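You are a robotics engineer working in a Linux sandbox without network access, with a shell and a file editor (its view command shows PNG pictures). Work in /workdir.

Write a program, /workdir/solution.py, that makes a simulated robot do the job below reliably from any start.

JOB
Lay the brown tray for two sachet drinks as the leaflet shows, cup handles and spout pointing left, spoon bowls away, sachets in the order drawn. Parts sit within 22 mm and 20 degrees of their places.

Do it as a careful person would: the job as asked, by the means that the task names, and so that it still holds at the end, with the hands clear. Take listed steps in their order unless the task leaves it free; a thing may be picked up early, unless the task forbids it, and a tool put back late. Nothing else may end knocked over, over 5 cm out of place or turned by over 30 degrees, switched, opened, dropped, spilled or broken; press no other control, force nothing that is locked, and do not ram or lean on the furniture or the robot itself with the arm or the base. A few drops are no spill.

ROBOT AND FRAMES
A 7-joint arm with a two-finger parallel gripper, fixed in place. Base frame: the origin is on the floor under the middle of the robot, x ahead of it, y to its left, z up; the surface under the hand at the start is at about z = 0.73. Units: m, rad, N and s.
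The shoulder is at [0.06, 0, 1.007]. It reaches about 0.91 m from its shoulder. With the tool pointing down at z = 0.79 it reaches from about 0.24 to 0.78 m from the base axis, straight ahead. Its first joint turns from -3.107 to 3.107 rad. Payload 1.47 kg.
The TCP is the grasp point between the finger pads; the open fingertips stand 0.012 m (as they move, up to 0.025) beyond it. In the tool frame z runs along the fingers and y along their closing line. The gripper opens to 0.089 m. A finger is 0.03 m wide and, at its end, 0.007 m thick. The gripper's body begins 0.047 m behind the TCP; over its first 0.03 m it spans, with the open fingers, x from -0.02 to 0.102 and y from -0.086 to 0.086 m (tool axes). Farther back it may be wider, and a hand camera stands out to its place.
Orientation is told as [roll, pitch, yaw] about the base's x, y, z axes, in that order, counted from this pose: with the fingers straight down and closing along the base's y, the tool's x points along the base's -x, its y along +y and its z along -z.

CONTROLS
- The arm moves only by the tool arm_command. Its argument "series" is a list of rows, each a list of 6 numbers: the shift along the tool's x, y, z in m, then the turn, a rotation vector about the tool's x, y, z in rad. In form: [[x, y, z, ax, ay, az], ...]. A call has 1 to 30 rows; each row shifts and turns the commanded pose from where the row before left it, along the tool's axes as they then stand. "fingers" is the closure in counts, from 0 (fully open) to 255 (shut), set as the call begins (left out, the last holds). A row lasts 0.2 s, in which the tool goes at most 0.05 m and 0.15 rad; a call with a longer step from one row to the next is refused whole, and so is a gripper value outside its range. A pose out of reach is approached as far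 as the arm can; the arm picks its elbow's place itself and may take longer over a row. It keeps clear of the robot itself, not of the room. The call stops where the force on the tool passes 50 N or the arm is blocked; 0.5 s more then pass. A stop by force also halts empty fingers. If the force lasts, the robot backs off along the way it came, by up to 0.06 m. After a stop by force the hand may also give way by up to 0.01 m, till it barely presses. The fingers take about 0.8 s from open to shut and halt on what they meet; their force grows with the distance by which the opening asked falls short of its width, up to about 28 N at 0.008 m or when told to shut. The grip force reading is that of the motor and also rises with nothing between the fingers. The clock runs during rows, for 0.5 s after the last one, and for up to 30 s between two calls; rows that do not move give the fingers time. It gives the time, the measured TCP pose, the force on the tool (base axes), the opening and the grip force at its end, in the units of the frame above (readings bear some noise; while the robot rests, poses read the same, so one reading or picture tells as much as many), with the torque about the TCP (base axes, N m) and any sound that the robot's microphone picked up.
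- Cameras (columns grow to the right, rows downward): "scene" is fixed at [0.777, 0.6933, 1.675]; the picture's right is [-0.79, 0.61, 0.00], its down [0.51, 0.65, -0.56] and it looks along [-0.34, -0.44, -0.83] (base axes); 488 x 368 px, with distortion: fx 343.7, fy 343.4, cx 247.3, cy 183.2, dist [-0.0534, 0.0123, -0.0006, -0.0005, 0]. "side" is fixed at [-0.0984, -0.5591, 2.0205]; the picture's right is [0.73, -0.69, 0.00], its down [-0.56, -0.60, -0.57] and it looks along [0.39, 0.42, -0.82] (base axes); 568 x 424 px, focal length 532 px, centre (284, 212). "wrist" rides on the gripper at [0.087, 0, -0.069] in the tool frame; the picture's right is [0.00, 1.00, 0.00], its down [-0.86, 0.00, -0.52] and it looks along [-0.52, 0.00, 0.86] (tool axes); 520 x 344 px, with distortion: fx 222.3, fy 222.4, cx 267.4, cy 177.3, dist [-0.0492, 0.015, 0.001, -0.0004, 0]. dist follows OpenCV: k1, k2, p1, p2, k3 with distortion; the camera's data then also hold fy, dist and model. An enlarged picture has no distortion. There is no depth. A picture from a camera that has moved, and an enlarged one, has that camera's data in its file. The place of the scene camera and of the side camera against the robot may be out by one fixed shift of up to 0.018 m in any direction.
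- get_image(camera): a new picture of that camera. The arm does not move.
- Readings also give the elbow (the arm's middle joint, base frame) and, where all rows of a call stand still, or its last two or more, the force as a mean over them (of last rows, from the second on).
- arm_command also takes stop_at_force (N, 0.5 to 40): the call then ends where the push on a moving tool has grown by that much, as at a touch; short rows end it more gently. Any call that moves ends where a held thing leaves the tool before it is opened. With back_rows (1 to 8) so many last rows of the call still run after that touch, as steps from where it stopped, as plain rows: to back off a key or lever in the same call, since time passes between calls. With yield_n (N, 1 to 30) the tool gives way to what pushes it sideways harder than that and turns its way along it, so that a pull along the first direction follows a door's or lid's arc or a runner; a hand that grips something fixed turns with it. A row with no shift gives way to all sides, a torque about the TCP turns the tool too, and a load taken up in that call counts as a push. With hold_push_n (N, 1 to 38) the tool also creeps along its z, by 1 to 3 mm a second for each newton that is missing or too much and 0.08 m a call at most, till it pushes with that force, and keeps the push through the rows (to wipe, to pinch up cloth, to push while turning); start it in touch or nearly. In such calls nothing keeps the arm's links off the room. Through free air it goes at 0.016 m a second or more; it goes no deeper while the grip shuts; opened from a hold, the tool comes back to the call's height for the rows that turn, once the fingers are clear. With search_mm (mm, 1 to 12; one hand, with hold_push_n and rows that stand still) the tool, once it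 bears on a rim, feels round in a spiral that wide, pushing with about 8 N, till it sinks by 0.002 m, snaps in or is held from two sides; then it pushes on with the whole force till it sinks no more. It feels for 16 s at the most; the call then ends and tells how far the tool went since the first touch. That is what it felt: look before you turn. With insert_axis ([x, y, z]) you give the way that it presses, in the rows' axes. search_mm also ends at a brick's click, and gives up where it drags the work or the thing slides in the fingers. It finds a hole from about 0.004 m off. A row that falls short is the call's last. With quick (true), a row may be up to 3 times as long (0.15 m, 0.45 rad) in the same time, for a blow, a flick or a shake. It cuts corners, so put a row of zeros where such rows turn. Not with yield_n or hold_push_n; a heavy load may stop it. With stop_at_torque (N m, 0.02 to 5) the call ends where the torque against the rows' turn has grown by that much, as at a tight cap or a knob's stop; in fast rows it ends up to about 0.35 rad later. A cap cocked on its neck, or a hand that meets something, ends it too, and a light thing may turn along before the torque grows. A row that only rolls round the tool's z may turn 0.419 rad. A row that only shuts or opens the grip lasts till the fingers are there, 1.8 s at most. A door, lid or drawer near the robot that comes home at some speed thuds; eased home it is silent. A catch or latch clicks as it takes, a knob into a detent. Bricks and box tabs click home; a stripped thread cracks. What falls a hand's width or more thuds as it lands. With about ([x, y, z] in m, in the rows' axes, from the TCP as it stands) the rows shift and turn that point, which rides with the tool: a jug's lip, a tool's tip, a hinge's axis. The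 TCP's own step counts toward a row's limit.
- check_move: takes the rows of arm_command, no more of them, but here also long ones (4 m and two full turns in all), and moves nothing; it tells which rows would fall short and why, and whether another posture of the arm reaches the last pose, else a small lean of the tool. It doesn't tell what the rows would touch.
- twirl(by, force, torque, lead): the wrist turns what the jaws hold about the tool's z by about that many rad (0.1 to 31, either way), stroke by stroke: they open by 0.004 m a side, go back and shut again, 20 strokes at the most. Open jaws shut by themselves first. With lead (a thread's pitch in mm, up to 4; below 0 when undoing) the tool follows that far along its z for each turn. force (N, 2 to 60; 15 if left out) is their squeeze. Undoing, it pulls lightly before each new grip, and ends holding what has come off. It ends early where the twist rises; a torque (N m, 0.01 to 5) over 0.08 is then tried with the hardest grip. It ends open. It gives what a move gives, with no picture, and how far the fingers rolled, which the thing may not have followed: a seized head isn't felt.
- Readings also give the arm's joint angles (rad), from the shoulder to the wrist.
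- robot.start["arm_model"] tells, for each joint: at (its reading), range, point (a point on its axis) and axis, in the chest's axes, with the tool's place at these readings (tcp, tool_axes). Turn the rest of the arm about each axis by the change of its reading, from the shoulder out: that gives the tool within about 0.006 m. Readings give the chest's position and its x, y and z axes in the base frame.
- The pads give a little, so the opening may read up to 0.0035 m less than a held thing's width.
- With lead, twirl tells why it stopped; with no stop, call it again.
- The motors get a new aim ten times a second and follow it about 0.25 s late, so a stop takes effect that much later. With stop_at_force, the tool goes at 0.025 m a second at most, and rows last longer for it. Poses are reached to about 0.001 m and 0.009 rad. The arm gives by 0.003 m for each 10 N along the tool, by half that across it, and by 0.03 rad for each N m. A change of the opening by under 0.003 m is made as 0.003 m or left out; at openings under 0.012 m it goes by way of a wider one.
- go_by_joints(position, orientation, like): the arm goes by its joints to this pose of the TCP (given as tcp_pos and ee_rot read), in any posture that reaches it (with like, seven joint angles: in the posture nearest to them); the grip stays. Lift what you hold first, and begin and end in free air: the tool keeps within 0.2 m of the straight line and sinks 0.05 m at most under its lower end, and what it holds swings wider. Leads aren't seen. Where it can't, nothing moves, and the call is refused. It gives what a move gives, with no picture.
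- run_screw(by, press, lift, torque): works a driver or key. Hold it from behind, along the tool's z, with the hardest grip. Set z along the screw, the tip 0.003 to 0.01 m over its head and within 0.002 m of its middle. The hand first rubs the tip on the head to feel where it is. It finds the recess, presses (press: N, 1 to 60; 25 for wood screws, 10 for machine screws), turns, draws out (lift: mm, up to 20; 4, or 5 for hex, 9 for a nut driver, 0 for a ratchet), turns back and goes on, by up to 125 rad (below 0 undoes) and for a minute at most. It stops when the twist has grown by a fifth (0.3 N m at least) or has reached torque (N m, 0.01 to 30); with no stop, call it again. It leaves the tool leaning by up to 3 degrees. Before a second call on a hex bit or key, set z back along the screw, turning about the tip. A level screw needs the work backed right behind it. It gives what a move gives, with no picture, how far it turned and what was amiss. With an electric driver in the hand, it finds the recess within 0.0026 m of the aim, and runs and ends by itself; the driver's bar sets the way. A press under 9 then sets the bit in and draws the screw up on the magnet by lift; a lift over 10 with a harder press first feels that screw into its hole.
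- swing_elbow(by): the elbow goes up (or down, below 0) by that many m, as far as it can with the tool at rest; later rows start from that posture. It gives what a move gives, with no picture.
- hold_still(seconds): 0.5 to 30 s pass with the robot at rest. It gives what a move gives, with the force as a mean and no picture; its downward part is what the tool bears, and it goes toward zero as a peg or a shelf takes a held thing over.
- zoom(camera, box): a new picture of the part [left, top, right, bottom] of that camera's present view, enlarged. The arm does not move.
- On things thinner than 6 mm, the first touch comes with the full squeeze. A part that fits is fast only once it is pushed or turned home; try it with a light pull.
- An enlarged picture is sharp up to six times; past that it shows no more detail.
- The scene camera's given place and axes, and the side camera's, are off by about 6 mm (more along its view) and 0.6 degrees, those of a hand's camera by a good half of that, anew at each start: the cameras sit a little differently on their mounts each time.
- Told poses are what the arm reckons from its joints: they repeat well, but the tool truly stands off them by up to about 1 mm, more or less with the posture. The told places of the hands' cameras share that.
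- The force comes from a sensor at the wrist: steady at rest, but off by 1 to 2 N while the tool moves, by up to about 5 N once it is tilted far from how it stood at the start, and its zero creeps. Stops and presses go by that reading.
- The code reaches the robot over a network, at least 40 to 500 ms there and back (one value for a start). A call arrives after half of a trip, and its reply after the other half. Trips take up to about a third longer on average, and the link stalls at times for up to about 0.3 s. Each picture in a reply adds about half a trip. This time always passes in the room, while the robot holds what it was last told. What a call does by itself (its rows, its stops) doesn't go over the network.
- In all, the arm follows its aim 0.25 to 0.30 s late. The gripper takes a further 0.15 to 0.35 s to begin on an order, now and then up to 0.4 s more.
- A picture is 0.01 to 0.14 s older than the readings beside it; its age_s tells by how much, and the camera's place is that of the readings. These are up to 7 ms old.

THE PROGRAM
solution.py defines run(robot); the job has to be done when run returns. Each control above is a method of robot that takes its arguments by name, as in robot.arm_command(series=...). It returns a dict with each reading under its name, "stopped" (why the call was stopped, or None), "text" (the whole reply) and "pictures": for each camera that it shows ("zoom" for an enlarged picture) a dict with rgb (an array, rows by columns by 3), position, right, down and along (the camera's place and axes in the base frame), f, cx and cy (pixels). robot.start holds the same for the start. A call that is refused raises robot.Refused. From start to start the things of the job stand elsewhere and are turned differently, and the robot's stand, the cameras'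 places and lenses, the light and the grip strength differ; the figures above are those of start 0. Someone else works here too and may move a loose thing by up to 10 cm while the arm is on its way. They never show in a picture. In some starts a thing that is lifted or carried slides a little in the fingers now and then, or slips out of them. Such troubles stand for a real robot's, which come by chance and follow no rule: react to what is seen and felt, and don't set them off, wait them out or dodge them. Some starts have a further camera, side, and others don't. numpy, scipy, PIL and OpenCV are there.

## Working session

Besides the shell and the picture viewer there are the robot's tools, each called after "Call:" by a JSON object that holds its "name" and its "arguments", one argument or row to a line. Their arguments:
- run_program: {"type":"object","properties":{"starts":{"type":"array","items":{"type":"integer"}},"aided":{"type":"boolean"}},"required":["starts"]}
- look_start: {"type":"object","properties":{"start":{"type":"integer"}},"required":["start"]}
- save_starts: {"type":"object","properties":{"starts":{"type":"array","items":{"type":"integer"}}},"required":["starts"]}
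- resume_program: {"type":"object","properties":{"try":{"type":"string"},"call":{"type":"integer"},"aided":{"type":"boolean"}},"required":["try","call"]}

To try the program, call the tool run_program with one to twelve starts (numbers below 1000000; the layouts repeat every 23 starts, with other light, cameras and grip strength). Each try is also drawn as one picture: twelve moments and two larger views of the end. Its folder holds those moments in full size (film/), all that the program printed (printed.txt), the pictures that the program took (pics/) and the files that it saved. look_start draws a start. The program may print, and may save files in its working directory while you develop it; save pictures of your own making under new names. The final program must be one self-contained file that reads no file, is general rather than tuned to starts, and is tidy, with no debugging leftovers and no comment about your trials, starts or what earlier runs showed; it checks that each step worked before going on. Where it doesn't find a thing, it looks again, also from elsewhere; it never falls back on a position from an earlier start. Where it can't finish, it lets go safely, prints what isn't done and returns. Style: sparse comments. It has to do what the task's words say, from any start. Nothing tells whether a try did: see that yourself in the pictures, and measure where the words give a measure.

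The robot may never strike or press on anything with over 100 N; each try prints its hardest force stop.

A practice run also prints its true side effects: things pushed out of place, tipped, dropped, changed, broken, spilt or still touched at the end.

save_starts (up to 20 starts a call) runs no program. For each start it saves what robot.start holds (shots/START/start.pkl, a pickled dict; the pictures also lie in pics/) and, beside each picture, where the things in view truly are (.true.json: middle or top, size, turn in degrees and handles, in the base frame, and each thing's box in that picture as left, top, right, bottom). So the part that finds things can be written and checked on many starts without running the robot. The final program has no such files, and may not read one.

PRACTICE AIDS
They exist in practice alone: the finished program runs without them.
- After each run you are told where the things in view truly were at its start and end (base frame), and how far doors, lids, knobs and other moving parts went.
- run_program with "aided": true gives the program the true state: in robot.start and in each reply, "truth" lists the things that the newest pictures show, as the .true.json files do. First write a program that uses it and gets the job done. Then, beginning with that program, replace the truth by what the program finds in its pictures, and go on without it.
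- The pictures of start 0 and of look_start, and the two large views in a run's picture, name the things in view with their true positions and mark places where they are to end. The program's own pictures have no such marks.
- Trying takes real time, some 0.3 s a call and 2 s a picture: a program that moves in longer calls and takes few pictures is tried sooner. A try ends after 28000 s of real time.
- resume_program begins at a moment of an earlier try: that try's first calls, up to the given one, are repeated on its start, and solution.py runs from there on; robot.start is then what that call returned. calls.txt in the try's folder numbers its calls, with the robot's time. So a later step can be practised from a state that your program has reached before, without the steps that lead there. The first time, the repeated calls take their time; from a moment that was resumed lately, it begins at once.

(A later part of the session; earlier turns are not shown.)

Call:
{"name": "run_program", "arguments": {
  "starts": [612,613,614,615,616,617,618,619,620,621,622,623]
}}

```text
start 612: the program ran to its end; ended at 1214 s after 594 calls; force stops 0; side effects: none; picture: runs/039_start612/film.png
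truly, at the start (base frame, m): serving tray middle [0.494, -0.023, 0.74], turned -90.0 degrees; saucer middle [0.344, 0.32, 0.739], turned -91.0 degrees; cup middle [0.529, 0.295, 0.76], turned -25.0 degrees; spoon middle [0.548, 0.416, 0.809], turned -168.0 degrees; saucer middle [0.353, -0.362, 0.739], turned -83.0 degrees; cup middle [0.528, -0.364, 0.76], turned 101.0 degrees; spoon middle [0.554, 0.435, 0.809], turned 129.0 degrees; sachet rack middle [0.762, -0.39, 0.746], turned 14.0 degrees; orange sachet middle [0.696, -0.325, 0.775], turned -90.0 degrees; lemon sachet middle [0.632, -0.325, 0.775], turned -90.0 degrees; berry sachet middle [0.664, -0.325, 0.775], turned -90.0 degrees; hot water pot middle [0.721, 0.331, 0.776], turned -43.0 degrees; pot lid middle [0.327, 0.584, 0.743], turned -109.0 degrees; sugar bowl middle [0.631, -0.504, 0.757], turned 62.0 degrees; sugar lid middle [0.42, -0.543, 0.743], turned -12.0 degrees; leaflet middle [0.764, -0.019, 0.863], turned -93.0 degrees
truly, at the end (base frame, m): serving tray middle [0.494, -0.023, 0.74], turned -90.0 degrees; saucer middle [0.431, 0.116, 0.744], turned 103.0 degrees; cup middle [0.433, 0.131, 0.77], turned 90.0 degrees; spoon middle [0.449, -0.197, 0.742], turned -1.0 degrees; saucer middle [0.43, -0.093, 0.744], turned 8.0 degrees; cup middle [0.428, -0.083, 0.77], turned 90.0 degrees; spoon middle [0.451, 0.009, 0.742], turned -2.0 degrees; sachet rack middle [0.57, 0.121, 0.751], turned 180.0 degrees; orange sachet middle [0.572, 0.151, 0.78], turned -1.0 degrees; lemon sachet middle [0.571, 0.121, 0.78], turned 0.0 degrees; berry sachet middle [0.571, 0.09, 0.78], turned 1.0 degrees; hot water pot middle [0.581, -0.07, 0.781], turned -90.0 degrees; pot lid middle [0.58, -0.066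, 0.834], turned -170.0 degrees; sugar bowl middle [0.586, -0.193, 0.762], turned 73.0 degrees; sugar lid middle [0.586, -0.193, 0.797], turned 32.0 degrees; leaflet middle [0.764, -0.019, 0.863], turned -93.0 degrees
left spoon: it slipped in the fingers
   stop left spoon [ 24.2 367.4 108. ] yaw -128 tilt 52 False
left saucer: it has been moved
The tray is laid.
t 1213 calls 594 pics 205 cpu 88 real 626

start 613: the program ran to its end; ended at 820 s after 527 calls; force stops 0; side effects: none; picture: runs/039_start613/film.png
truly, at the start (base frame, m): serving tray middle [0.47, -0.01, 0.74], turned -90.0 degrees; saucer middle [0.362, 0.393, 0.739], turned -87.0 degrees; cup middle [0.549, 0.294, 0.76], turned -20.0 degrees; spoon middle [0.587, 0.414, 0.809], turned -157.0 degrees; saucer middle [0.349, -0.384, 0.739], turned -99.0 degrees; cup middle [0.529, -0.314, 0.76], turned 25.0 degrees; spoon middle [0.589, 0.435, 0.809], turned 140.0 degrees; sachet rack middle [0.815, -0.404, 0.746], turned -29.0 degrees; orange sachet middle [0.696, -0.325, 0.775], turned -90.0 degrees; lemon sachet middle [0.632, -0.325, 0.775], turned -90.0 degrees; berry sachet middle [0.664, -0.325, 0.775], turned -90.0 degrees; hot water pot middle [0.761, 0.31, 0.776], turned 59.0 degrees; pot lid middle [0.458, 0.584, 0.743], turned 24.0 degrees; sugar bowl middle [0.55, -0.502, 0.757], turned 0.0 degrees; sugar lid middle [0.422, -0.542, 0.743], turned 42.0 degrees; spoon pot middle [0.602, 0.424, 0.78], turned -92.0 degrees
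truly, at the end (base frame, m): serving tray middle [0.47, -0.01, 0.74], turned -90.0 degrees; saucer middle [0.407, 0.127, 0.744], turned 167.0 degrees; cup middle [0.412, 0.142, 0.77], turned 90.0 degrees; spoon middle [0.429, -0.185, 0.742], turned 0.0 degrees; saucer middle [0.41, -0.08, 0.744], turned -10.0 degrees; cup middle [0.412, -0.069, 0.77], turned 90.0 degrees; spoon middle [0.424, 0.025, 0.742], turned 1.0 degrees; sachet rack middle [0.551, 0.136, 0.751], turned -180.0 degrees; orange sachet middle [0.551, 0.167, 0.78], turned 0.0 degrees; lemon sachet middle [0.552, 0.134, 0.78], turned 0.0 degrees; berry sachet middle [0.551, 0.103, 0.78], turned 1.0 degrees; hot water pot middle [0.559, -0.055, 0.781], turned -90.0 degrees; pot lid middle [0.558, -0.052, 0.834], turned -35.0 degrees; sugar bowl middle [0.567, -0.179, 0.762], turned 30.0 degrees; sugar lid middle [0.567, -0.178, 0.797], turned 87.0 degrees; spoon pot middle [0.603, 0.425, 0.78], turned -90.0 degrees
truly, parts that move: light switch rocker turns from -7 (shut) to 7 (open) degrees: 7 at the start, 7 to 7 on the way, 7 at the end
The tray is laid.
t 820 calls 527 pics 182 cpu 71 real 521

start 614: the program ran to its end; ended at 931 s after 526 calls; force stops 0; side effects: none; picture: runs/039_start614/film.png
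truly, at the start (base frame, m): serving tray middle [0.42, -0.06, 0.74], turned -90.0 degrees; saucer middle [0.341, 0.273, 0.739], turned -90.0 degrees; cup middle [0.563, 0.241, 0.76], turned 4.0 degrees; spoon middle [0.516, 0.374, 0.809], turned -177.0 degrees; saucer middle [0.306, -0.39, 0.739], turned -95.0 degrees; cup middle [0.479, -0.364, 0.76], turned 25.0 degrees; spoon middle [0.525, 0.393, 0.809], turned 120.0 degrees; sachet rack middle [0.516, -0.511, 0.746], turned 11.0 degrees; orange sachet middle [0.646, -0.375, 0.775], turned -90.0 degrees; lemon sachet middle [0.582, -0.375, 0.775], turned -90.0 degrees; berry sachet middle [0.614, -0.375, 0.775], turned -90.0 degrees; hot water pot middle [0.737, 0.263, 0.776], turned 137.0 degrees; pot lid middle [0.303, 0.479, 0.743], turned 90.0 degrees; sugar bowl middle [0.661, -0.534, 0.757], turned -109.0 degrees; sugar lid middle [0.382, -0.553, 0.743], turned 54.0 degrees; spoon pot middle [0.534, 0.378, 0.78], turned -111.0 degrees
truly, at the end (base frame, m): serving tray middle [0.42, -0.06, 0.74], turned -90.0 degrees; saucer middle [0.362, 0.079, 0.744], turned 164.0 degrees; cup middle [0.367, 0.093, 0.77], turned 88.0 degrees; spoon middle [0.379, -0.234, 0.742], turned 0.0 degrees; saucer middle [0.362, -0.131, 0.744], turned -6.0 degrees; cup middle [0.364, -0.122, 0.77], turned 88.0 degrees; spoon middle [0.377, -0.024, 0.742], turned 1.0 degrees; sachet rack middle [0.501, 0.086, 0.751], turned 0.0 degrees; orange sachet middle [0.502, 0.118, 0.78], turned -1.0 degrees; lemon sachet middle [0.501, 0.085, 0.78], turned 0.0 degrees; berry sachet middle [0.501, 0.053, 0.78], turned 1.0 degrees; hot water pot middle [0.51, -0.11, 0.781], turned -90.0 degrees; pot lid middle [0.51, -0.105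, 0.834], turned 15.0 degrees; sugar bowl middle [0.514, -0.23, 0.762], turned -109.0 degrees; sugar lid middle [0.514, -0.229, 0.797], turned 83.0 degrees; spoon pot middle [0.534, 0.384, 0.78], turned -104.0 degrees
truly, parts that move: light switch rocker turns from -7 (shut) to 7 (open) degrees: 7 at the start, 7 to 7 on the way, 7 at the end
The tray is laid.
t 931 calls 526 pics 182 cpu 71 real 537

start 615: the program ran to its end; ended at 1105 s after 541 calls; force stops 0; side effects: none; picture: runs/039_start615/film.png
truly, at the start (base frame, m): serving tray middle [0.47, 0.09, 0.74], turned -90.0 degrees; saucer middle [0.349, 0.414, 0.739], turned -91.0 degrees; cup middle [0.555, 0.391, 0.76], turned -8.0 degrees; spoon middle [0.529, 0.535, 0.809], turned -127.0 degrees; saucer middle [0.322, -0.269, 0.739], turned 52.0 degrees; cup middle [0.508, -0.237, 0.76], turned 13.0 degrees; spoon middle [0.52, 0.554, 0.809], turned 170.0 degrees; sachet rack middle [0.596, -0.367, 0.746], turned -115.0 degrees; orange sachet middle [0.696, -0.225, 0.775], turned -90.0 degrees; lemon sachet middle [0.632, -0.225, 0.775], turned -90.0 degrees; berry sachet middle [0.664, -0.225, 0.775], turned -90.0 degrees; hot water pot middle [0.735, 0.421, 0.776], turned -79.0 degrees; pot lid middle [0.317, 0.591, 0.743], turned 83.0 degrees; sugar bowl middle [0.722, -0.37, 0.757], turned 130.0 degrees; sugar lid middle [0.394, -0.443, 0.743], turned -173.0 degrees
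truly, at the end (base frame, m): serving tray middle [0.47, 0.09, 0.74], turned -90.0 degrees; saucer middle [0.413, 0.231, 0.744], turned 120.0 degrees; cup middle [0.417, 0.246, 0.77], turned 87.0 degrees; spoon middle [0.429, -0.082, 0.742], turned 0.0 degrees; saucer middle [0.408, 0.019, 0.744], turned 100.0 degrees; cup middle [0.411, 0.029, 0.77], turned 89.0 degrees; spoon middle [0.425, 0.128, 0.742], turned 0.0 degrees; sachet rack middle [0.552, 0.232, 0.751], turned 0.0 degrees; orange sachet middle [0.553, 0.262, 0.78], turned 0.0 degrees; lemon sachet middle [0.552, 0.234, 0.78], turned 0.0 degrees; berry sachet middle [0.553, 0.199, 0.78], turned 1.0 degrees; hot water pot middle [0.56, 0.04, 0.781], turned -91.0 degrees; pot lid middle [0.56, 0.044, 0.834], turned 23.0 degrees; sugar bowl middle [0.565, -0.077, 0.762], turned 145.0 degrees; sugar lid middle [0.565, -0.076, 0.797], turned -128.0 degrees; leaflet middle [0.795, 0.075, 0.863], turned -89.0 degrees
truly, parts that move: light switch rocker turns from -7 (shut) to 7 (open) degrees: 7 at the start, 7 to 7 on the way, 7 at the end
right saucer: it slipped in the fingers
The tray is laid.
t 1104 calls 541 pics 187 cpu 73 real 580

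start 616: the program ran to its end; ended at 1114 s after 540 calls; force stops 0; side effects: none; picture: runs/039_start616/film.png
truly, at the start (base frame, m): serving tray middle [0.47, 0.09, 0.74], turned -90.0 degrees; saucer middle [0.379, 0.413, 0.739], turned -91.0 degrees; cup middle [0.557, 0.395, 0.76], turned -22.0 degrees; spoon middle [0.536, 0.55, 0.809], turned -150.0 degrees; saucer middle [0.349, -0.247, 0.739], turned -83.0 degrees; cup middle [0.529, -0.214, 0.76], turned 25.0 degrees; spoon middle [0.536, 0.571, 0.809], turned 147.0 degrees; sachet rack middle [0.519, -0.35, 0.746], turned -12.0 degrees; orange sachet middle [0.696, -0.225, 0.775], turned -90.0 degrees; lemon sachet middle [0.632, -0.225, 0.775], turned -90.0 degrees; berry sachet middle [0.664, -0.225, 0.775], turned -90.0 degrees; hot water pot middle [0.738, 0.464, 0.776], turned -160.0 degrees; pot lid middle [0.345, 0.57, 0.744], turned -93.0 degrees; sugar bowl middle [0.658, -0.346, 0.757], turned -78.0 degrees; sugar lid middle [0.375, -0.389, 0.743], turned -157.0 degrees; leaflet middle [0.736, 0.09, 0.863], turned -88.0 degrees
truly, at the end (base frame, m): serving tray middle [0.47, 0.09, 0.74], turned -90.0 degrees; saucer middle [0.408, 0.228, 0.744], turned 105.0 degrees; cup middle [0.41, 0.243, 0.77], turned 92.0 degrees; spoon middle [0.429, -0.085, 0.742], turned -1.0 degrees; saucer middle [0.409, 0.02, 0.744], turned -53.0 degrees; cup middle [0.41, 0.029, 0.77], turned 89.0 degrees; spoon middle [0.425, 0.119, 0.742], turned 5.0 degrees; sachet rack middle [0.543, 0.234, 0.751], turned 1.0 degrees; orange sachet middle [0.541, 0.267, 0.78], turned 0.0 degrees; lemon sachet middle [0.544, 0.232, 0.78], turned 1.0 degrees; berry sachet middle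 [0.543, 0.203, 0.78], turned 2.0 degrees; hot water pot middle [0.559, 0.043, 0.781], turned -90.0 degrees; pot lid middle [0.56, 0.045, 0.834], turned -153.0 degrees; sugar bowl middle [0.566, -0.081, 0.762], turned -59.0 degrees; sugar lid middle [0.565, -0.081, 0.797], turned -127.0 degrees; leaflet middle [0.736, 0.09, 0.863], turned -88.0 degrees
sugar bowl: it has been moved
The tray is laid.
t 1113 calls 540 pics 189 cpu 68 real 580

start 617: the program ran to its end; ended at 927 s after 539 calls; force stops 0; side effects: none; picture: runs/039_start617/film.png
truly, at the start (base frame, m): serving tray middle [0.42, -0.16, 0.74], turned -90.0 degrees; saucer middle [0.305, 0.325, 0.739], turned 179.0 degrees; cup middle [0.479, 0.144, 0.76], turned -25.0 degrees; spoon middle [0.467, 0.264, 0.809], turned -157.0 degrees; saucer middle [0.277, -0.511, 0.739], turned -22.0 degrees; cup middle [0.479, -0.464, 0.76], turned 25.0 degrees; spoon middle [0.469, 0.285, 0.809], turned 140.0 degrees; sachet rack middle [0.465, -0.603, 0.746], turned -86.0 degrees; orange sachet middle [0.646, -0.475, 0.775], turned -90.0 degrees; lemon sachet middle [0.582, -0.475, 0.775], turned -90.0 degrees; berry sachet middle [0.614, -0.475, 0.775], turned -90.0 degrees; hot water pot middle [0.672, 0.234, 0.776], turned 138.0 degrees; pot lid middle [0.556, 0.402, 0.743], turned -84.0 degrees; sugar bowl middle [0.639, -0.557, 0.757], turned -88.0 degrees; sugar lid middle [0.294, -0.666, 0.743], turned -86.0 degrees; spoon pot middle [0.482, 0.274, 0.78], turned -92.0 degrees
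truly, at the end (base frame, m): serving tray middle [0.42, -0.16, 0.74], turned -90.0 degrees; saucer middle [0.362, -0.016, 0.744], turned 133.0 degrees; cup middle [0.367, -0.001, 0.77], turned 87.0 degrees; spoon middle [0.38, -0.336, 0.742], turned 0.0 degrees; saucer middle [0.358, -0.225, 0.744], turned 98.0 degrees; cup middle [0.358, -0.217, 0.77], turned 89.0 degrees; spoon middle [0.377, -0.127, 0.742], turned 1.0 degrees; sachet rack middle [0.506, -0.015, 0.751], turned -4.0 degrees; orange sachet middle [0.507, 0.017, 0.78], turned 177.0 degrees; lemon sachet middle [0.506, -0.015, 0.78], turned -4.0 degrees; berry sachet middle [0.505, -0.048, 0.78], turned -3.0 degrees; hot water pot middle [0.509, -0.205, 0.781], turned -88.0 degrees; pot lid middle [0.509, -0.201, 0.834], turned -84.0 degrees; sugar bowl middle [0.515, -0.328, 0.762], turned -56.0 degrees; sugar lid middle [0.515, -0.33, 0.797], turned -41.0 degrees; leaflet middle [0.746, -0.134, 0.863], turned -98.0 degrees
truly, parts that move: light switch rocker turns from -7 (shut) to 7 (open) degrees: 7 at the start, 7 to 7 on the way, 7 at the end
pot lid: it has been moved
The tray is laid.
t 927 calls 539 pics 186 cpu 70 real 526

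start 618: the program ran to its end; ended at 1027 s after 522 calls; force stops 0; side effects: none; picture: runs/039_start618/film.png
truly, at the start (base frame, m): serving tray middle [0.42, 0.04, 0.74], turned -90.0 degrees; saucer middle [0.302, 0.365, 0.739], turned -86.0 degrees; cup middle [0.487, 0.35, 0.76], turned -21.0 degrees; spoon middle [0.487, 0.493, 0.809], turned -168.0 degrees; saucer middle [0.281, -0.329, 0.739], turned -170.0 degrees; cup middle [0.453, -0.266, 0.76], turned 12.0 degrees; spoon middle [0.492, 0.513, 0.809], turned 130.0 degrees; sachet rack middle [0.531, -0.426, 0.746], turned -111.0 degrees; orange sachet middle [0.646, -0.275, 0.775], turned -90.0 degrees; lemon sachet middle [0.582, -0.275, 0.775], turned -90.0 degrees; berry sachet middle [0.614, -0.275, 0.775], turned -90.0 degrees; hot water pot middle [0.665, 0.379, 0.776], turned -66.0 degrees; pot lid middle [0.345, 0.514, 0.744], turned -76.0 degrees; sugar bowl middle [0.65, -0.429, 0.757], turned -173.0 degrees; sugar lid middle [0.366, -0.48, 0.743], turned 59.0 degrees; leaflet middle [0.739, 0.008, 0.863], turned -101.0 degrees
truly, at the end (base frame, m): serving tray middle [0.42, 0.04, 0.74], turned -90.0 degrees; saucer middle [0.361, 0.177, 0.744], turned 168.0 degrees; cup middle [0.366, 0.192, 0.77], turned 88.0 degrees; spoon middle [0.38, -0.134, 0.742], turned 0.0 degrees; saucer middle [0.359, -0.03, 0.744], turned -170.0 degrees; cup middle [0.363, -0.021, 0.77], turned 90.0 degrees; spoon middle [0.377, 0.075, 0.742], turned 1.0 degrees; sachet rack middle [0.505, 0.184, 0.751], turned 0.0 degrees; orange sachet middle [0.505, 0.216, 0.78], turned -1.0 degrees; lemon sachet middle [0.505, 0.186, 0.78], turned 0.0 degrees; berry sachet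 middle [0.506, 0.153, 0.78], turned 0.0 degrees; hot water pot middle [0.511, -0.007, 0.781], turned -90.0 degrees; pot lid middle [0.51, -0.005, 0.834], turned -136.0 degrees; sugar bowl middle [0.518, -0.13, 0.762], turned -158.0 degrees; sugar lid middle [0.518, -0.13, 0.797], turned 108.0 degrees; spoon pot middle [0.503, 0.501, 0.78], turned -101.0 degrees
truly, parts that move: light switch rocker turns from -7 (shut) to 7 (open) degrees: 7 at the start, 7 to 7 on the way, 7 at the end
The tray is laid.
t 1027 calls 522 pics 182 cpu 70 real 548

start 619: the program ran to its end; ended at 1245 s after 646 calls; force stops 0; side effects: none; picture: runs/039_start619/film.png
truly, at the start (base frame, m): serving tray middle [0.47, -0.06, 0.74], turned -90.0 degrees; saucer middle [0.359, 0.271, 0.739], turned -94.0 degrees; cup middle [0.568, 0.248, 0.76], turned -21.0 degrees; spoon middle [0.529, 0.39, 0.809], turned -159.0 degrees; saucer middle [0.362, -0.444, 0.739], turned -93.0 degrees; cup middle [0.529, -0.364, 0.76], turned 25.0 degrees; spoon middle [0.532, 0.411, 0.809], turned 139.0 degrees; sachet rack middle [0.493, -0.581, 0.746], turned 88.0 degrees; orange sachet middle [0.696, -0.375, 0.775], turned -90.0 degrees; lemon sachet middle [0.632, -0.375, 0.775], turned -90.0 degrees; berry sachet middle [0.664, -0.375, 0.775], turned -90.0 degrees; hot water pot middle [0.783, 0.29, 0.776], turned -71.0 degrees; pot lid middle [0.392, 0.45, 0.743], turned -150.0 degrees; sugar bowl middle [0.578, -0.492, 0.757], turned 87.0 degrees; sugar lid middle [0.33, -0.581, 0.743], turned -112.0 degrees
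truly, at the end (base frame, m): serving tray middle [0.47, -0.06, 0.74], turned -90.0 degrees; saucer middle [0.403, 0.076, 0.744], turned 141.0 degrees; cup middle [0.408, 0.091, 0.77], turned 87.0 degrees; spoon middle [0.434, -0.238, 0.742], turned 4.0 degrees; saucer middle [0.418, -0.135, 0.744], turned 4.0 degrees; cup middle [0.421, -0.126, 0.77], turned 89.0 degrees; spoon middle [0.426, -0.022, 0.742], turned 0.0 degrees; sachet rack middle [0.553, 0.084, 0.751], turned 179.0 degrees; orange sachet middle [0.554, 0.116, 0.78], turned -1.0 degrees; lemon sachet middle [0.554, 0.086, 0.78], turned -1.0 degrees; berry sachet middle [0.553, 0.051, 0.78], turned 0.0 degrees; hot water pot middle [0.558, -0.106, 0.781], turned -89.0 degrees; pot lid middle [0.559, -0.101, 0.834], turned 135.0 degrees; sugar bowl middle [0.565, -0.227, 0.762], turned 102.0 degrees; sugar lid middle [0.565, -0.227, 0.797], turned -82.0 degrees; spoon pot middle [0.544, 0.399, 0.78], turned -93.0 degrees
truly, parts that move: light switch rocker turns from -7 (shut) to 7 (open) degrees: 7 at the start, 7 to 7 on the way, 7 at the end
Survey: the arm was stopped on its way
SWEEP 0.1 
left saucer: it has been moved
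right saucer: it slipped in the fingers
right saucer: the fingers met something
right saucer: the fingers met something
The tray is laid.
t 1244 calls 645 pics 229 cpu 110 real 668

start 620: the program ran to its end; ended at 1068 s after 524 calls; force stops 0; side effects: none; picture: runs/039_start620/film.png
truly, at the start (base frame, m): serving tray middle [0.42, -0.01, 0.74], turned -90.0 degrees; saucer middle [0.289, 0.337, 0.739], turned -70.0 degrees; cup middle [0.516, 0.301, 0.76], turned -34.0 degrees; spoon middle [0.466, 0.453, 0.809], turned -139.0 degrees; saucer middle [0.292, -0.332, 0.739], turned 176.0 degrees; cup middle [0.479, -0.314, 0.76], turned 25.0 degrees; spoon middle [0.462, 0.474, 0.809], turned 159.0 degrees; sachet rack middle [0.407, -0.487, 0.746], turned -76.0 degrees; orange sachet middle [0.646, -0.325, 0.775], turned -90.0 degrees; lemon sachet middle [0.582, -0.325, 0.775], turned -90.0 degrees; berry sachet middle [0.614, -0.325, 0.775], turned -90.0 degrees; hot water pot middle [0.679, 0.286, 0.776], turned -129.0 degrees; pot lid middle [0.303, 0.495, 0.743], turned -78.0 degrees; sugar bowl middle [0.619, -0.425, 0.757], turned -72.0 degrees; sugar lid middle [0.53, -0.475, 0.743], turned -167.0 degrees; spoon pot middle [0.478, 0.467, 0.78], turned -73.0 degrees
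truly, at the end (base frame, m): serving tray middle [0.42, -0.01, 0.74], turned -90.0 degrees; saucer middle [0.358, 0.123, 0.744], turned -159.0 degrees; cup middle [0.362, 0.139, 0.77], turned 87.0 degrees; spoon middle [0.378, -0.185, 0.742], turned 0.0 degrees; saucer middle [0.359, -0.083, 0.744], turned -123.0 degrees; cup middle [0.362, -0.074, 0.77], turned 88.0 degrees; spoon middle [0.374, 0.024, 0.742], turned 0.0 degrees; sachet rack middle [0.499, 0.132, 0.751], turned 0.0 degrees; orange sachet middle [0.499, 0.163, 0.78], turned 0.0 degrees; lemon sachet middle [0.499, 0.13, 0.78], turned 0.0 degrees; berry sachet middle [0.5, 0.099, 0.78], turned 1.0 degrees; hot water pot middle [0.509, -0.059, 0.781], turned -91.0 degrees; pot lid middle [0.509, -0.055, 0.834], turned -137.0 degrees; sugar bowl middle [0.515, -0.181, 0.762], turned -42.0 degrees; sugar lid middle [0.514, -0.181, 0.797], turned -137.0 degrees; spoon pot middle [0.477, 0.468, 0.78], turned -72.0 degrees
truly, parts that move: light switch rocker turns from -7 (shut) to 7 (open) degrees: 7 at the start, 7 to 7 on the way, 7 at the end
The tray is laid.
t 1067 calls 524 pics 182 cpu 68 real 567

start 621: the program ran to its end; ended at 984 s after 544 calls; force stops 0; side effects: none; picture: runs/039_start621/film.png
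truly, at the start (base frame, m): serving tray middle [0.47, 0.04, 0.74], turned -90.0 degrees; saucer middle [0.362, 0.399, 0.739], turned -95.0 degrees; cup middle [0.543, 0.352, 0.76], turned 5.0 degrees; spoon middle [0.515, 0.509, 0.809], turned -130.0 degrees; saucer middle [0.353, -0.288, 0.739], turned -86.0 degrees; cup middle [0.529, -0.264, 0.76], turned 25.0 degrees; spoon middle [0.507, 0.529, 0.809], turned 167.0 degrees; sachet rack middle [0.506, -0.427, 0.746], turned -169.0 degrees; orange sachet middle [0.696, -0.275, 0.775], turned -90.0 degrees; lemon sachet middle [0.632, -0.275, 0.775], turned -90.0 degrees; berry sachet middle [0.664, -0.275, 0.775], turned -90.0 degrees; hot water pot middle [0.715, 0.337, 0.776], turned 107.0 degrees; pot lid middle [0.737, 0.477, 0.743], turned 37.0 degrees; sugar bowl middle [0.614, -0.462, 0.757], turned 21.0 degrees; sugar lid middle [0.39, -0.449, 0.743], turned 19.0 degrees; spoon pot middle [0.524, 0.525, 0.78], turned -64.0 degrees
truly, at the end (base frame, m): serving tray middle [0.47, 0.04, 0.74], turned -90.0 degrees; saucer middle [0.41, 0.18, 0.744], turned 135.0 degrees; cup middle [0.414, 0.195, 0.77], turned 89.0 degrees; spoon middle [0.429, -0.133, 0.742], turned -1.0 degrees; saucer middle [0.412, -0.031, 0.744], turned -13.0 degrees; cup middle [0.414, -0.021, 0.77], turned 90.0 degrees; spoon middle [0.423, 0.075, 0.742], turned 0.0 degrees; sachet rack middle [0.553, 0.188, 0.751], turned 1.0 degrees; orange sachet middle [0.552, 0.218, 0.78], turned 1.0 degrees; lemon sachet middle [0.554, 0.186, 0.78], turned 1.0 degrees; berry sachet middle [0.553, 0.154, 0.78], turned 1.0 degrees; hot water pot middle [0.56, -0.006, 0.781], turned -90.0 degrees; pot lid middle [0.56, -0.001, 0.834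], turned -24.0 degrees; sugar bowl middle [0.566, -0.13, 0.762], turned 52.0 degrees; sugar lid middle [0.567, -0.13, 0.797], turned 63.0 degrees; leaflet middle [0.774, 0.009, 0.863], turned -98.0 degrees
truly, parts that move: light switch rocker turns from -7 (shut) to 7 (open) degrees: 7 at the start, 7 to 7 on the way, 7 at the end
left saucer: it has been moved
The tray is laid.
t 984 calls 544 pics 189 cpu 71 real 550

start 622: the program ran to its end; ended at 875 s after 542 calls; force stops 0; side effects: none; picture: runs/039_start622/film.png
truly, at the start (base frame, m): serving tray middle [0.432, -0.024, 0.74], turned -88.0 degrees; saucer middle [0.285, 0.407, 0.739], turned 108.0 degrees; cup middle [0.5, 0.303, 0.76], turned 4.0 degrees; spoon middle [0.481, 0.416, 0.809], turned -162.0 degrees; saucer middle [0.298, -0.363, 0.739], turned -92.0 degrees; cup middle [0.483, -0.348, 0.76], turned -6.0 degrees; spoon middle [0.484, 0.437, 0.809], turned 136.0 degrees; sachet rack middle [0.447, -0.507, 0.746], turned 159.0 degrees; orange sachet middle [0.646, -0.325, 0.775], turned -90.0 degrees; lemon sachet middle [0.582, -0.325, 0.775], turned -90.0 degrees; berry sachet middle [0.614, -0.325, 0.775], turned -90.0 degrees; hot water pot middle [0.68, 0.373, 0.776], turned -38.0 degrees; pot lid middle [0.4, 0.558, 0.743], turned -106.0 degrees; sugar bowl middle [0.647, -0.427, 0.757], turned -111.0 degrees; sugar lid middle [0.312, -0.534, 0.743], turned -50.0 degrees; spoon pot middle [0.496, 0.425, 0.78], turned -96.0 degrees
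truly, at the end (base frame, m): serving tray middle [0.432, -0.023, 0.74], turned -88.0 degrees; saucer middle [0.365, 0.111, 0.744], turned -11.0 degrees; cup middle [0.369, 0.125, 0.77], turned 92.0 degrees; spoon middle [0.397, -0.2, 0.742], turned 2.0 degrees; saucer middle [0.377, -0.097, 0.744], turned 1.0 degrees; cup middle [0.38, -0.087, 0.77], turned 93.0 degrees; spoon middle [0.385, 0.01, 0.742], turned 2.0 degrees; sachet rack middle [0.508, 0.124, 0.751], turned -177.0 degrees; orange sachet middle [0.507, 0.157, 0.78], turned 2.0 degrees; lemon sachet middle [0.509, 0.122, 0.78], turned 3.0 degrees; berry sachet middle [0.51, 0.091, 0.78], turned 4.0 degrees; hot water pot middle [0.524, -0.068, 0.781], turned -88.0 degrees; pot lid middle [0.524, -0.063, 0.834], turned -180.0 degrees; sugar bowl middle [0.535, -0.191, 0.762], turned -95.0 degrees; sugar lid middle [0.535, -0.191, 0.797], turned -20.0 degrees; spoon pot middle [0.496, 0.426, 0.78], turned -94.0 degrees
truly, parts that move: light switch rocker turns from -7 (shut) to 7 (open) degrees: 7 at the start, 7 to 7 on the way, 7 at the end
sugar lid: it has been moved
The tray is laid.
t 874 calls 542 pics 189 cpu 73 real 548

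start 623: the program ran to its end; ended at 885 s after 522 calls; force stops 0; side effects: none; picture: runs/039_start623/film.png
truly, at the start (base frame, m): serving tray middle [0.42, 0.09, 0.74], turned -90.0 degrees; saucer middle [0.301, 0.438, 0.739], turned -87.0 degrees; cup middle [0.507, 0.396, 0.76], turned 2.0 degrees; spoon middle [0.455, 0.515, 0.809], turned -156.0 degrees; saucer middle [0.281, -0.259, 0.739], turned -90.0 degrees; cup middle [0.466, -0.239, 0.76], turned 20.0 degrees; spoon middle [0.457, 0.536, 0.809], turned 142.0 degrees; sachet rack middle [0.441, -0.396, 0.746], turned 147.0 degrees; orange sachet middle [0.646, -0.225, 0.775], turned -90.0 degrees; lemon sachet middle [0.582, -0.225, 0.775], turned -90.0 degrees; berry sachet middle [0.614, -0.225, 0.775], turned -90.0 degrees; hot water pot middle [0.646, 0.482, 0.776], turned -88.0 degrees; pot lid middle [0.401, 0.649, 0.743], turned 45.0 degrees; sugar bowl middle [0.559, -0.397, 0.757], turned -178.0 degrees; sugar lid middle [0.301, -0.396, 0.743], turned -174.0 degrees; leaflet middle [0.716, 0.08, 0.863], turned -99.0 degrees
truly, at the end (base frame, m): serving tray middle [0.42, 0.09, 0.74], turned -90.0 degrees; saucer middle [0.363, 0.231, 0.744], turned 154.0 degrees; cup middle [0.367, 0.247, 0.77], turned 86.0 degrees; spoon middle [0.381, -0.083, 0.742], turned 0.0 degrees; saucer middle [0.362, 0.021, 0.744], turned 29.0 degrees; cup middle [0.366, 0.031, 0.77], turned 89.0 degrees; spoon middle [0.376, 0.13, 0.742], turned -2.0 degrees; sachet rack middle [0.503, 0.237, 0.751], turned -179.0 degrees; orange sachet middle [0.504, 0.271, 0.78], turned 1.0 degrees; lemon sachet middle [0.505, 0.238, 0.78], turned 0.0 degrees; berry sachet middle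 [0.504, 0.207, 0.78], turned 1.0 degrees; hot water pot middle [0.509, 0.046, 0.781], turned -89.0 degrees; pot lid middle [0.51, 0.05, 0.834], turned -15.0 degrees; sugar bowl middle [0.518, -0.076, 0.762], turned -148.0 degrees; sugar lid middle [0.519, -0.075, 0.797], turned -128.0 degrees; leaflet middle [0.716, 0.08, 0.863], turned -99.0 degrees
The tray is laid.
t 885 calls 522 pics 182 cpu 69 real 519
```

```bash
cd /workdir && head -60 runs/039_start619/log.txt | cut -c1-200; grep -n -i "refus" runs/039_start619/calls.txt | head; sed -n 1,75p runs/039_start619/calls.txt | cut -c1-220 | tail -40
```

```text
   0 #0 SWEEP 0 
  42 #14   fit[6] sugar lid 0.53 at [ 326.3 -574.2  735.2] moved [-6.3 -2.7  5.2] yaw 0 tilt 4  cpu 0.1
  69 #32 calib True 9 [-1.1 -3.1 -6.5  9.8  0.3  2.8] 
  77 #36   fit[17] cup 0.77 at [556.9 252.  730. ] moved [ 0.3 10.6  0. ] yaw -21 tilt 0  cpu 0.3
  83 #40   fit[19] cup 0.66 at [ 517.1 -370.5  730. ] moved [ 1.2 -7.   0. ] yaw 26 tilt 0  cpu 0.3
  90 #44   fit[21] saucer 0.84 at [360.3 271.1 730. ] moved [-2.  11.5  0. ] yaw 0 tilt 0  cpu 0.2
  96 #48   fit[23] saucer 0.81 at [ 362.4 -444.6  730. ] moved [-1.3 -7.4  0. ] yaw 0 tilt 0  cpu 0.1
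 104 #52   fit[25] pot lid 0.68 at [392.4 449.9 730. ] moved [-3.2 10.2  0. ] yaw 0 tilt 0  cpu 0.1
 110 #56   fit[27] sugar lid 0.70 at [ 330.4 -580.7  730. ] moved [0.3 0.1 0. ] yaw 0 tilt 0  cpu 0.2
 110 #56 Survey: the arm was stopped on its way
 110 #56 SWEEP 0.1 
 150 #70   fit[34] sugar lid 0.69 at [ 329.7 -572.4  730. ] moved [-4.2 -2.1  0. ] yaw 0 tilt 0  cpu 0.1
 177 #88 calib True 9 [-0.8 -3.  -6.7 10.  -0.6  2.3] 
 183 #92   fit[45] cup 0.72 at [556.8 251.5 730. ] moved [ 0.2 12.8  0. ] yaw -21 tilt 0  cpu 0.3
 190 #96   fit[47] cup 0.67 at [ 517.2 -370.7  730. ] moved [ 0.2 -8.2  0. ] yaw 26 tilt 0  cpu 0.3
 196 #100   fit[49] saucer 0.83 at [360.3 271.1 730. ] moved [-2.6  9.8  0. ] yaw 0 tilt 0  cpu 0.1
 203 #104   fit[51] saucer 0.82 at [ 362.3 -444.4  730. ] moved [-2.6 -8.7  0. ] yaw 0 tilt 0  cpu 0.1
 210 #108   fit[53] pot lid 0.62 at [392.2 449.8 730. ] moved [-3.1 12.   0. ] yaw 0 tilt 0  cpu 0.1
 217 #112   fit[55] sugar lid 0.70 at [ 330.1 -580.7  730. ] moved [0.1 0.1 0. ] yaw 0 tilt 0  cpu 0.1
 223 #116   fit[57] pot 0.62 at [784.  292.6 730. ] moved [3.5 7.  0. ] yaw 108 tilt 0  cpu 0.3
 229 #120   fit[59] rack 0.63 at [ 492.9 -581.   730. ] moved [ -1.2 -10.8   0. ] yaw 88 tilt 0  cpu 0.7
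 237 #124   fit[61] spoon beaker 0.44 at [544.9 397.8 730. ] moved [ 2.5 10.7  0. ] yaw 0 tilt 0  cpu 0.1
 243 #128   fit[63] sugar bowl 0.50 at [ 577.8 -492.7  730. ] moved [  0.  -10.7   0. ] yaw 0 tilt 0  cpu 0.1
 248 #132   fit[65] sachet holder 0.51 at [ 665.2 -375.6  730. ] moved [ 0.7 -9.9  0. ] yaw 90 tilt 0  cpu 0.4
 253 #136   fit[67] spoon 0.48 at [505.5 434.2 857.3] moved [-39.4  36.4  27.3] yaw 141 tilt 117  cpu 2.2
 260 #140   fit[69] spoon 0.56 at [507.  432.9 857.7] moved [ 1.5 -1.3  0.4] yaw 140 tilt 125  cpu 0.1
 266 #144   fit[71] spoon 0.50 at [498.7 377.7 852.3] moved [-46.2 -20.   22.3] yaw -148 tilt 56  cpu 2.1
 272 #148   fit[73] spoon 0.60 at [499.2 376.9 853.6] moved [ 0.5 -0.8  1.2] yaw -159 tilt 53  cpu 0.1
 280 #152   fit[75] orange sachet 0.61 at [ 695.1 -375.2  734. ] moved [30.   0.5  0. ] yaw 90 tilt 0  cpu 0.3
 285 #156   fit[77] lemon sachet 0.62 at [ 630.2 -375.4  734. ] moved [-35.    0.2   0. ] yaw 90 tilt 0  cpu 0.3
 290 #160   fit[79] berry sachet 0.58 at [ 663.3 -375.   734. ] moved [-1.9  0.6  0. ] yaw 88 tilt 0  cpu 0.3
 293 #162 LAY right spoon
 299 #166   fit[82] tray 0.79 at [471.7 -59.3 730. ] moved [ 0.8 -1.8  0. ] yaw 0 tilt 0  cpu 0.1
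 306 #170   fit[84] spoon beaker 0.44 at [544.6 397.9 730. ] moved [-0.3  0.1  0. ] yaw 0 tilt 0  cpu 0.1
 310 #174   fit[86] spoon 0.56 at [506.7 432.9 858.4] moved [-0.2  0.   0.7] yaw 140 tilt 125  cpu 0.1
 316 #178   fit[88] spoon 0.59 at [499.1 376.9 853.7] moved [-0.1 -0.   0.1] yaw -158 tilt 52  cpu 0.1
 316 #178    plan[0] tilt 3 open 50 cost 0.0 skew 0 h 0.99 cpu 0.4
 326 #182    shut 38.0
 355 #189    set [0.2 0.5 0.1] w 37.6
 362 #195   fit[90] spoon 0.74 at [ 489.5 -232.9  745.2] moved [4.1 0.4 0.2] yaw 0 tilt 10  cpu 0.2
 362 #195    end right spoon [4.1 0.4 0.2] yaw -0 tilt 10 True
 362 #195 LAY left spoon
 368 #199   fit[92] tray 0.76 at [471.8 -58.8 730. ] moved [ 0.9 -1.4  0. ] yaw 0 tilt 0  cpu 0.1
 375 #203   fit[94] spoon beaker 0.45 at [544.8 397.7 730. ] moved [ 0.2 -0.1  0. ] yaw 0 tilt 0  cpu 0.1
 380 #207   fit[96] spoon 0.57 at [503.1 427.7 858.9] moved [-3.7 -5.2  0.4] yaw 143 tilt 124  cpu 0.1
 380 #207    plan[1] tilt 74 open 50 cost 0.0 skew 0 h 0.98 cpu 0.5
 395 #213    shut 38.0
 426 #220    set [-0.6 -0.3 -0. ] w 38.0
 434 #226   fit[98] spoon 0.73 at [484.9 -22.5 744.8] moved [ 0.1  0.9 -0.2] yaw 0 tilt 4  cpu 0.1
 434 #226    end left spoon [ 0.1  0.9 -0.2] yaw 0 tilt 4 True
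 434 #226 LAY left saucer
 439 #230   fit[100] tray 0.58 at [471.7 -60.2 730. ] moved [ 0.8 -2.7  0. ] yaw 0 tilt 0  cpu 0.2
 445 #234   fit[102] saucer 0.83 at [360.5 271.2 730. ] moved [0.2 0.  0. ] yaw 0 tilt 0  cpu 0.1
 445 #234    plan[2] tilt 50 open 16 cost 0.0 skew 0.0 h 0.84 cpu 0.5
 464 #240 left saucer: it has been moved
 464 #240 LAY left saucer
 469 #244   fit[105] tray 0.78 at [470.9 -58.8 730. ] moved [ 0.  -1.4  0. ] yaw 0 tilt 0  cpu 0.2
 475 #248   fit[107] saucer 0.71 at [436.7 296.4 730. ] moved [76.1 25.3  0. ] yaw 0 tilt 0  cpu 0.1
 481 #252   fit[109] saucer 0.78 at [436.8 296.7 730. ] moved [0.1 0.3 0. ] yaw 0 tilt 0  cpu 0.2
 481 #252    plan[3] tilt 50 open 16 cost 0.0 skew 0.0 h 0.92 cpu 0.9
36 77.1 s zoom
37 80.4 s go_by_joints
38 80.7 s zoom
39 83.4 s go_by_joints
40 83.7 s zoom
41 87.2 s go_by_joints
42 87.5 s zoom
43 89.5 s go_by_joints
44 89.8 s zoom
45 94.2 s go_by_joints
46 94.6 s zoom
47 96.5 s go_by_joints
48 96.8 s zoom
49 101.3 s go_by_joints
50 101.6 s zoom
51 103.5 s go_by_joints
52 103.8 s zoom
53 107.9 s go_by_joints
54 108.2 s zoom
55 110.1 s go_by_joints
56 110.4 s zoom
57 114.7 s go_by_joints
58 115.1 s zoom
59 117.4 s go_by_joints
60 117.8 s zoom
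61 119.6 s go_by_joints
62 119.9 s zoom
63 124.4 s go_by_joints
64 124.7 s zoom
65 126.5 s go_by_joints
66 126.8 s zoom
67 147.1 s go_by_joints
68 147.4 s zoom
69 149.5 s go_by_joints
70 149.8 s zoom
71 151.8 s go_by_joints
72 152.1 s zoom
73 154.1 s go_by_joints
74 154.4 s zoom
75 157.3 s go_by_joints
```

```bash
cd /workdir && grep -l "slipped\|left the tool" runs/*/printed.txt | while read f; do echo "$f: $(grep -h 'slipped\|left the' $f | tr '\n' ';' | cut -c1-150)"; done | grep -v "^runs/0(2[2-6]|3[1-7])" | tail -40; for s in 038_start600 039_start615 039_start619; do echo == $s; grep -B5 -A22 "right saucer: it slipped" runs/$s/log.txt | grep -v "tray 0" | cut -c1-150; done
```

```text
runs/016_start15/printed.txt:     lost w 0.0 F [ 0.1 -0.1 -0.2] q7 0.04 q3 0.02 stopped in row 8: the held thing left the tool; the commande ;
runs/017_start103/printed.txt:     lost sugar lid w 0.0 from grip [-0.2 -0.3 75.1] stopped in row 6: the held thing left the tool; th;    lost pot lid w 0.0 from grip [  66.6 -227.3
runs/018_start0/printed.txt: right spoon: it slipped out of the fingers;
runs/021_start300/printed.txt: right saucer: it slipped out of the fingers;
runs/021_start305/printed.txt: rack: it slipped out of the fingers;pot: it slipped out of the fingers;
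runs/021_start309/printed.txt: sugar lid: it slipped out of the fingers;
runs/022_start400/printed.txt: right spoon: it slipped out of the fingers;sugar lid: it slipped out of the fingers;
runs/022_start409/printed.txt: right spoon: it slipped out of the fingers;
runs/022_start411/printed.txt: right spoon: it slipped out of the fingers;
runs/023_start413/printed.txt: left saucer: it slipped out of the fingers;sugar lid: it slipped out of the fingers;pot lid: it slipped out of the fingers;
runs/026_start423/printed.txt: right spoon: it slipped out of the fingers;
runs/027_start500/printed.txt: left saucer: it slipped out of the fingers;
runs/027_start505/printed.txt: right saucer: it slipped out of the fingers;
runs/035_start413/printed.txt: it slipped in the fingers [0.28945435 0.33753173 0.73      ];
runs/036_start431/printed.txt: right spoon: it slipped in the fingers;
runs/036_start500/printed.txt: left spoon: it slipped in the fingers;right saucer: it slipped in the fingers;
runs/037_start434/printed.txt: berry sachet: it slipped in the fingers;
runs/038_start600/printed.txt: right saucer: it slipped in the fingers;pot lid: it slipped in the fingers;
runs/038_start604/printed.txt: sugar lid: it slipped in the fingers;
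runs/039_start612/printed.txt: left spoon: it slipped in the fingers;
runs/039_start615/printed.txt: right saucer: it slipped in the fingers;
runs/039_start619/printed.txt: right saucer: it slipped in the fingers;
== 038_start600
 352 #196 LAY right saucer
 362 #204   fit[81] saucer 0.82 at [ 279.5 -258.2  730. ] moved [ 0.  -0.2  0. ] yaw 0 tilt 0  cpu 0.1
 362 #204    plan[3] tilt 50 open 16 cost 0.0 skew 0.0 h 0.84 cpu 0.5
 376 #210    shut 7.7
 394 #218 right saucer: it slipped in the fingers
 394 #218 LAY right saucer
 404 #226   fit[86] saucer 0.78 at [308.4 -33.9 741.8] moved [-8.5  2.6 11.8] yaw -55 tilt 8  cpu 2.9
 404 #226    plan[4] tilt 57 open 16 cost 0.0 skew 0.0 h 0.84 cpu 0.6
 419 #230       stopped stopped in row 12: the force on the tool changed by as much as was asked; the commanded po w 15.2
 422 #231 right saucer: the fingers met something
 422 #231 LAY right saucer
 432 #239   fit[90] saucer 0.91 at [308.4 -34.  741.8] moved [ 0. -0.  0.] yaw -55 tilt 8  cpu 2.9
 432 #239    plan[5] tilt 50 open 16 cost 0.0 skew 0.0 h 0.85 cpu 0.6
 449 #244    shut 8.4
 468 #252    set [ 0.3 -0.1  2.3] w 7.7
 477 #258   fit[92] saucer 0.94 at [351.1  11.7 735. ] moved [-0.7 -5.6  0. ] yaw 0 tilt 0  cpu 0.1
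 477 #258    end right saucer [-0.7 -5.6  0. ] yaw 1 tilt 0 True
 477 #258 LAY sugar bowl
 487 #266   fit[96] sugar bowl 0.48 at [ 557.8 -396.6  730. ] moved [ 0.2 -0.1  0. ] yaw 0 tilt 0  cpu 0.2
 487 #266    plan[6] tilt 0 open 76 cost 0.0 skew 0.0 h 0.85 cpu 0.5
 501 #271    shut 57.2
 514 #276    set [-0.   0.1  0.3] w 57.2
 521 #282   fit[99] sugar bowl 0.42 at [502.  -83.9 735. ] moved [-1.   0.3  0. ] yaw -1 tilt 0  cpu 0.1
 521 #282    end sugar bowl [-1.   0.3  0. ] yaw 0 tilt 0 True
== 039_start615
 415 #197 LAY right saucer
 426 #205   fit[81] saucer 0.78 at [ 322.1 -269.3  730. ] moved [ 0.1 -0.1  0. ] yaw 0 tilt 0  cpu 0.1
 426 #205    plan[3] tilt 50 open 16 cost 0.0 skew 0.0 h 0.84 cpu 0.5
 443 #211    shut 7.3
 449 #214 right saucer: it slipped in the fingers
 449 #214 LAY right saucer
 462 #222   fit[86] saucer 0.77 at [ 345.  -280.3  730. ] moved [ 22.9 -11.1   0. ] yaw 0 tilt 0  cpu 2.9
 462 #222    plan[4] tilt 50 open 16 cost 0.0 skew 0.0 h 0.84 cpu 0.6
 482 #228    shut 8.4
 501 #236    set [-0.6 -0.6  1.3] w 5.9
 511 #242   fit[89] saucer 0.95 at [408.1  18.6 735. ] moved [-5.  -2.7  0. ] yaw 0 tilt 0  cpu 0.2
 511 #242    end right saucer [-5.  -2.7  0. ] yaw 0 tilt 0 True
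 511 #242 LAY sugar bowl
 523 #250   fit[93] sugar bowl 0.46 at [ 722.2 -369.5  730. ] moved [-0.1  0.3  0. ] yaw 0 tilt 0  cpu 0.2
 523 #250    plan[5] tilt 12 open 76 cost 0.2 skew 0.0 h 0.83 cpu 0.5
 537 #255    shut 57.6
 555 #261    set [0.1 0.8 0.4] w 57.6
 564 #267   fit[96] sugar bowl 0.44 at [564.8 -76.4 735. ] moved [-1.3  1.4  0. ] yaw 0 tilt 0  cpu 0.2
 564 #267    end sugar bowl [-1.3  1.4  0. ] yaw 0 tilt 0 True
 564 #267 LAY pot
 576 #275   fit[100] pot 0.58 at [735.8 424.5 730. ] moved [0.1 0.1 0. ] yaw 101 tilt 0  cpu 0.2
 576 #275    plan[6] tilt 22 open 89 cost 0.4 skew 0.0 h 0.86 cpu 0.1
 589 #280    shut 70.0
 602 #285    set [ 0.5 -0.4  0.6] w 70.0
== 039_start619
 541 #280   fit[116] saucer 0.82 at [ 362.3 -444.6  730. ] moved [ 0.  -0.2  0. ] yaw 0 tilt 0  cpu 0.1
 541 #280    plan[4] tilt 50 open 16 cost 0.0 skew 0.0 h 0.88 cpu 0.7
 557 #286    shut 6.8
 571 #291       stopped stopped in row 23: the force on the tool changed by as much as was asked; the commanded po w 3.6
 574 #293       stopped stopped in row 6: the force on the tool changed by as much as was asked; the commanded pos w 16.0
 577 #294 right saucer: it slipped in the fingers
 577 #294 LAY right saucer
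 589 #302   fit[121] saucer 0.76 at [ 388.9 -179.7  737.2] moved [-5.   8.   7.2] yaw -152 tilt 5  cpu 3.6
 589 #302    plan[5] tilt 55 open 16 cost 0.0 skew 0.0 h 0.84 cpu 0.8
 605 #306       stopped stopped in row 13: the force on the tool changed by as much as was asked; the commanded po w 15.7
 608 #307 right saucer: the fingers met something
 608 #307 LAY right saucer
 620 #315   fit[125] saucer 0.85 at [ 389.1 -179.8  737.2] moved [ 0.2 -0.1  0. ] yaw -152 tilt 5  cpu 3.8
 620 #315    plan[6] tilt 55 open 16 cost 0.0 skew 0.0 h 0.84 cpu 0.7
 638 #319       stopped stopped in row 12: the force on the tool changed by as much as was asked; the commanded po w 15.7
 641 #320 right saucer: the fingers met something
 641 #320 LAY sugar bowl
 652 #328   fit[129] sugar bowl 0.51 at [ 577.8 -492.2  730. ] moved [0.  0.5 0. ] yaw 0 tilt 0  cpu 0.2
 652 #328    plan[7] tilt 0 open 76 cost 0.0 skew 0.0 h 0.83 cpu 0.5
 665 #333    shut 57.2
 678 #338    set [ 0.5 -0.1  0.4] w 57.2
 686 #344   fit[132] sugar bowl 0.50 at [ 565.4 -228.7  735. ] moved [-1.   0.4  0. ] yaw 0 tilt 0  cpu 0.2
 686 #344    end sugar bowl [-1.   0.4  0. ] yaw -0 tilt 0 True
 686 #344 LAY pot
```

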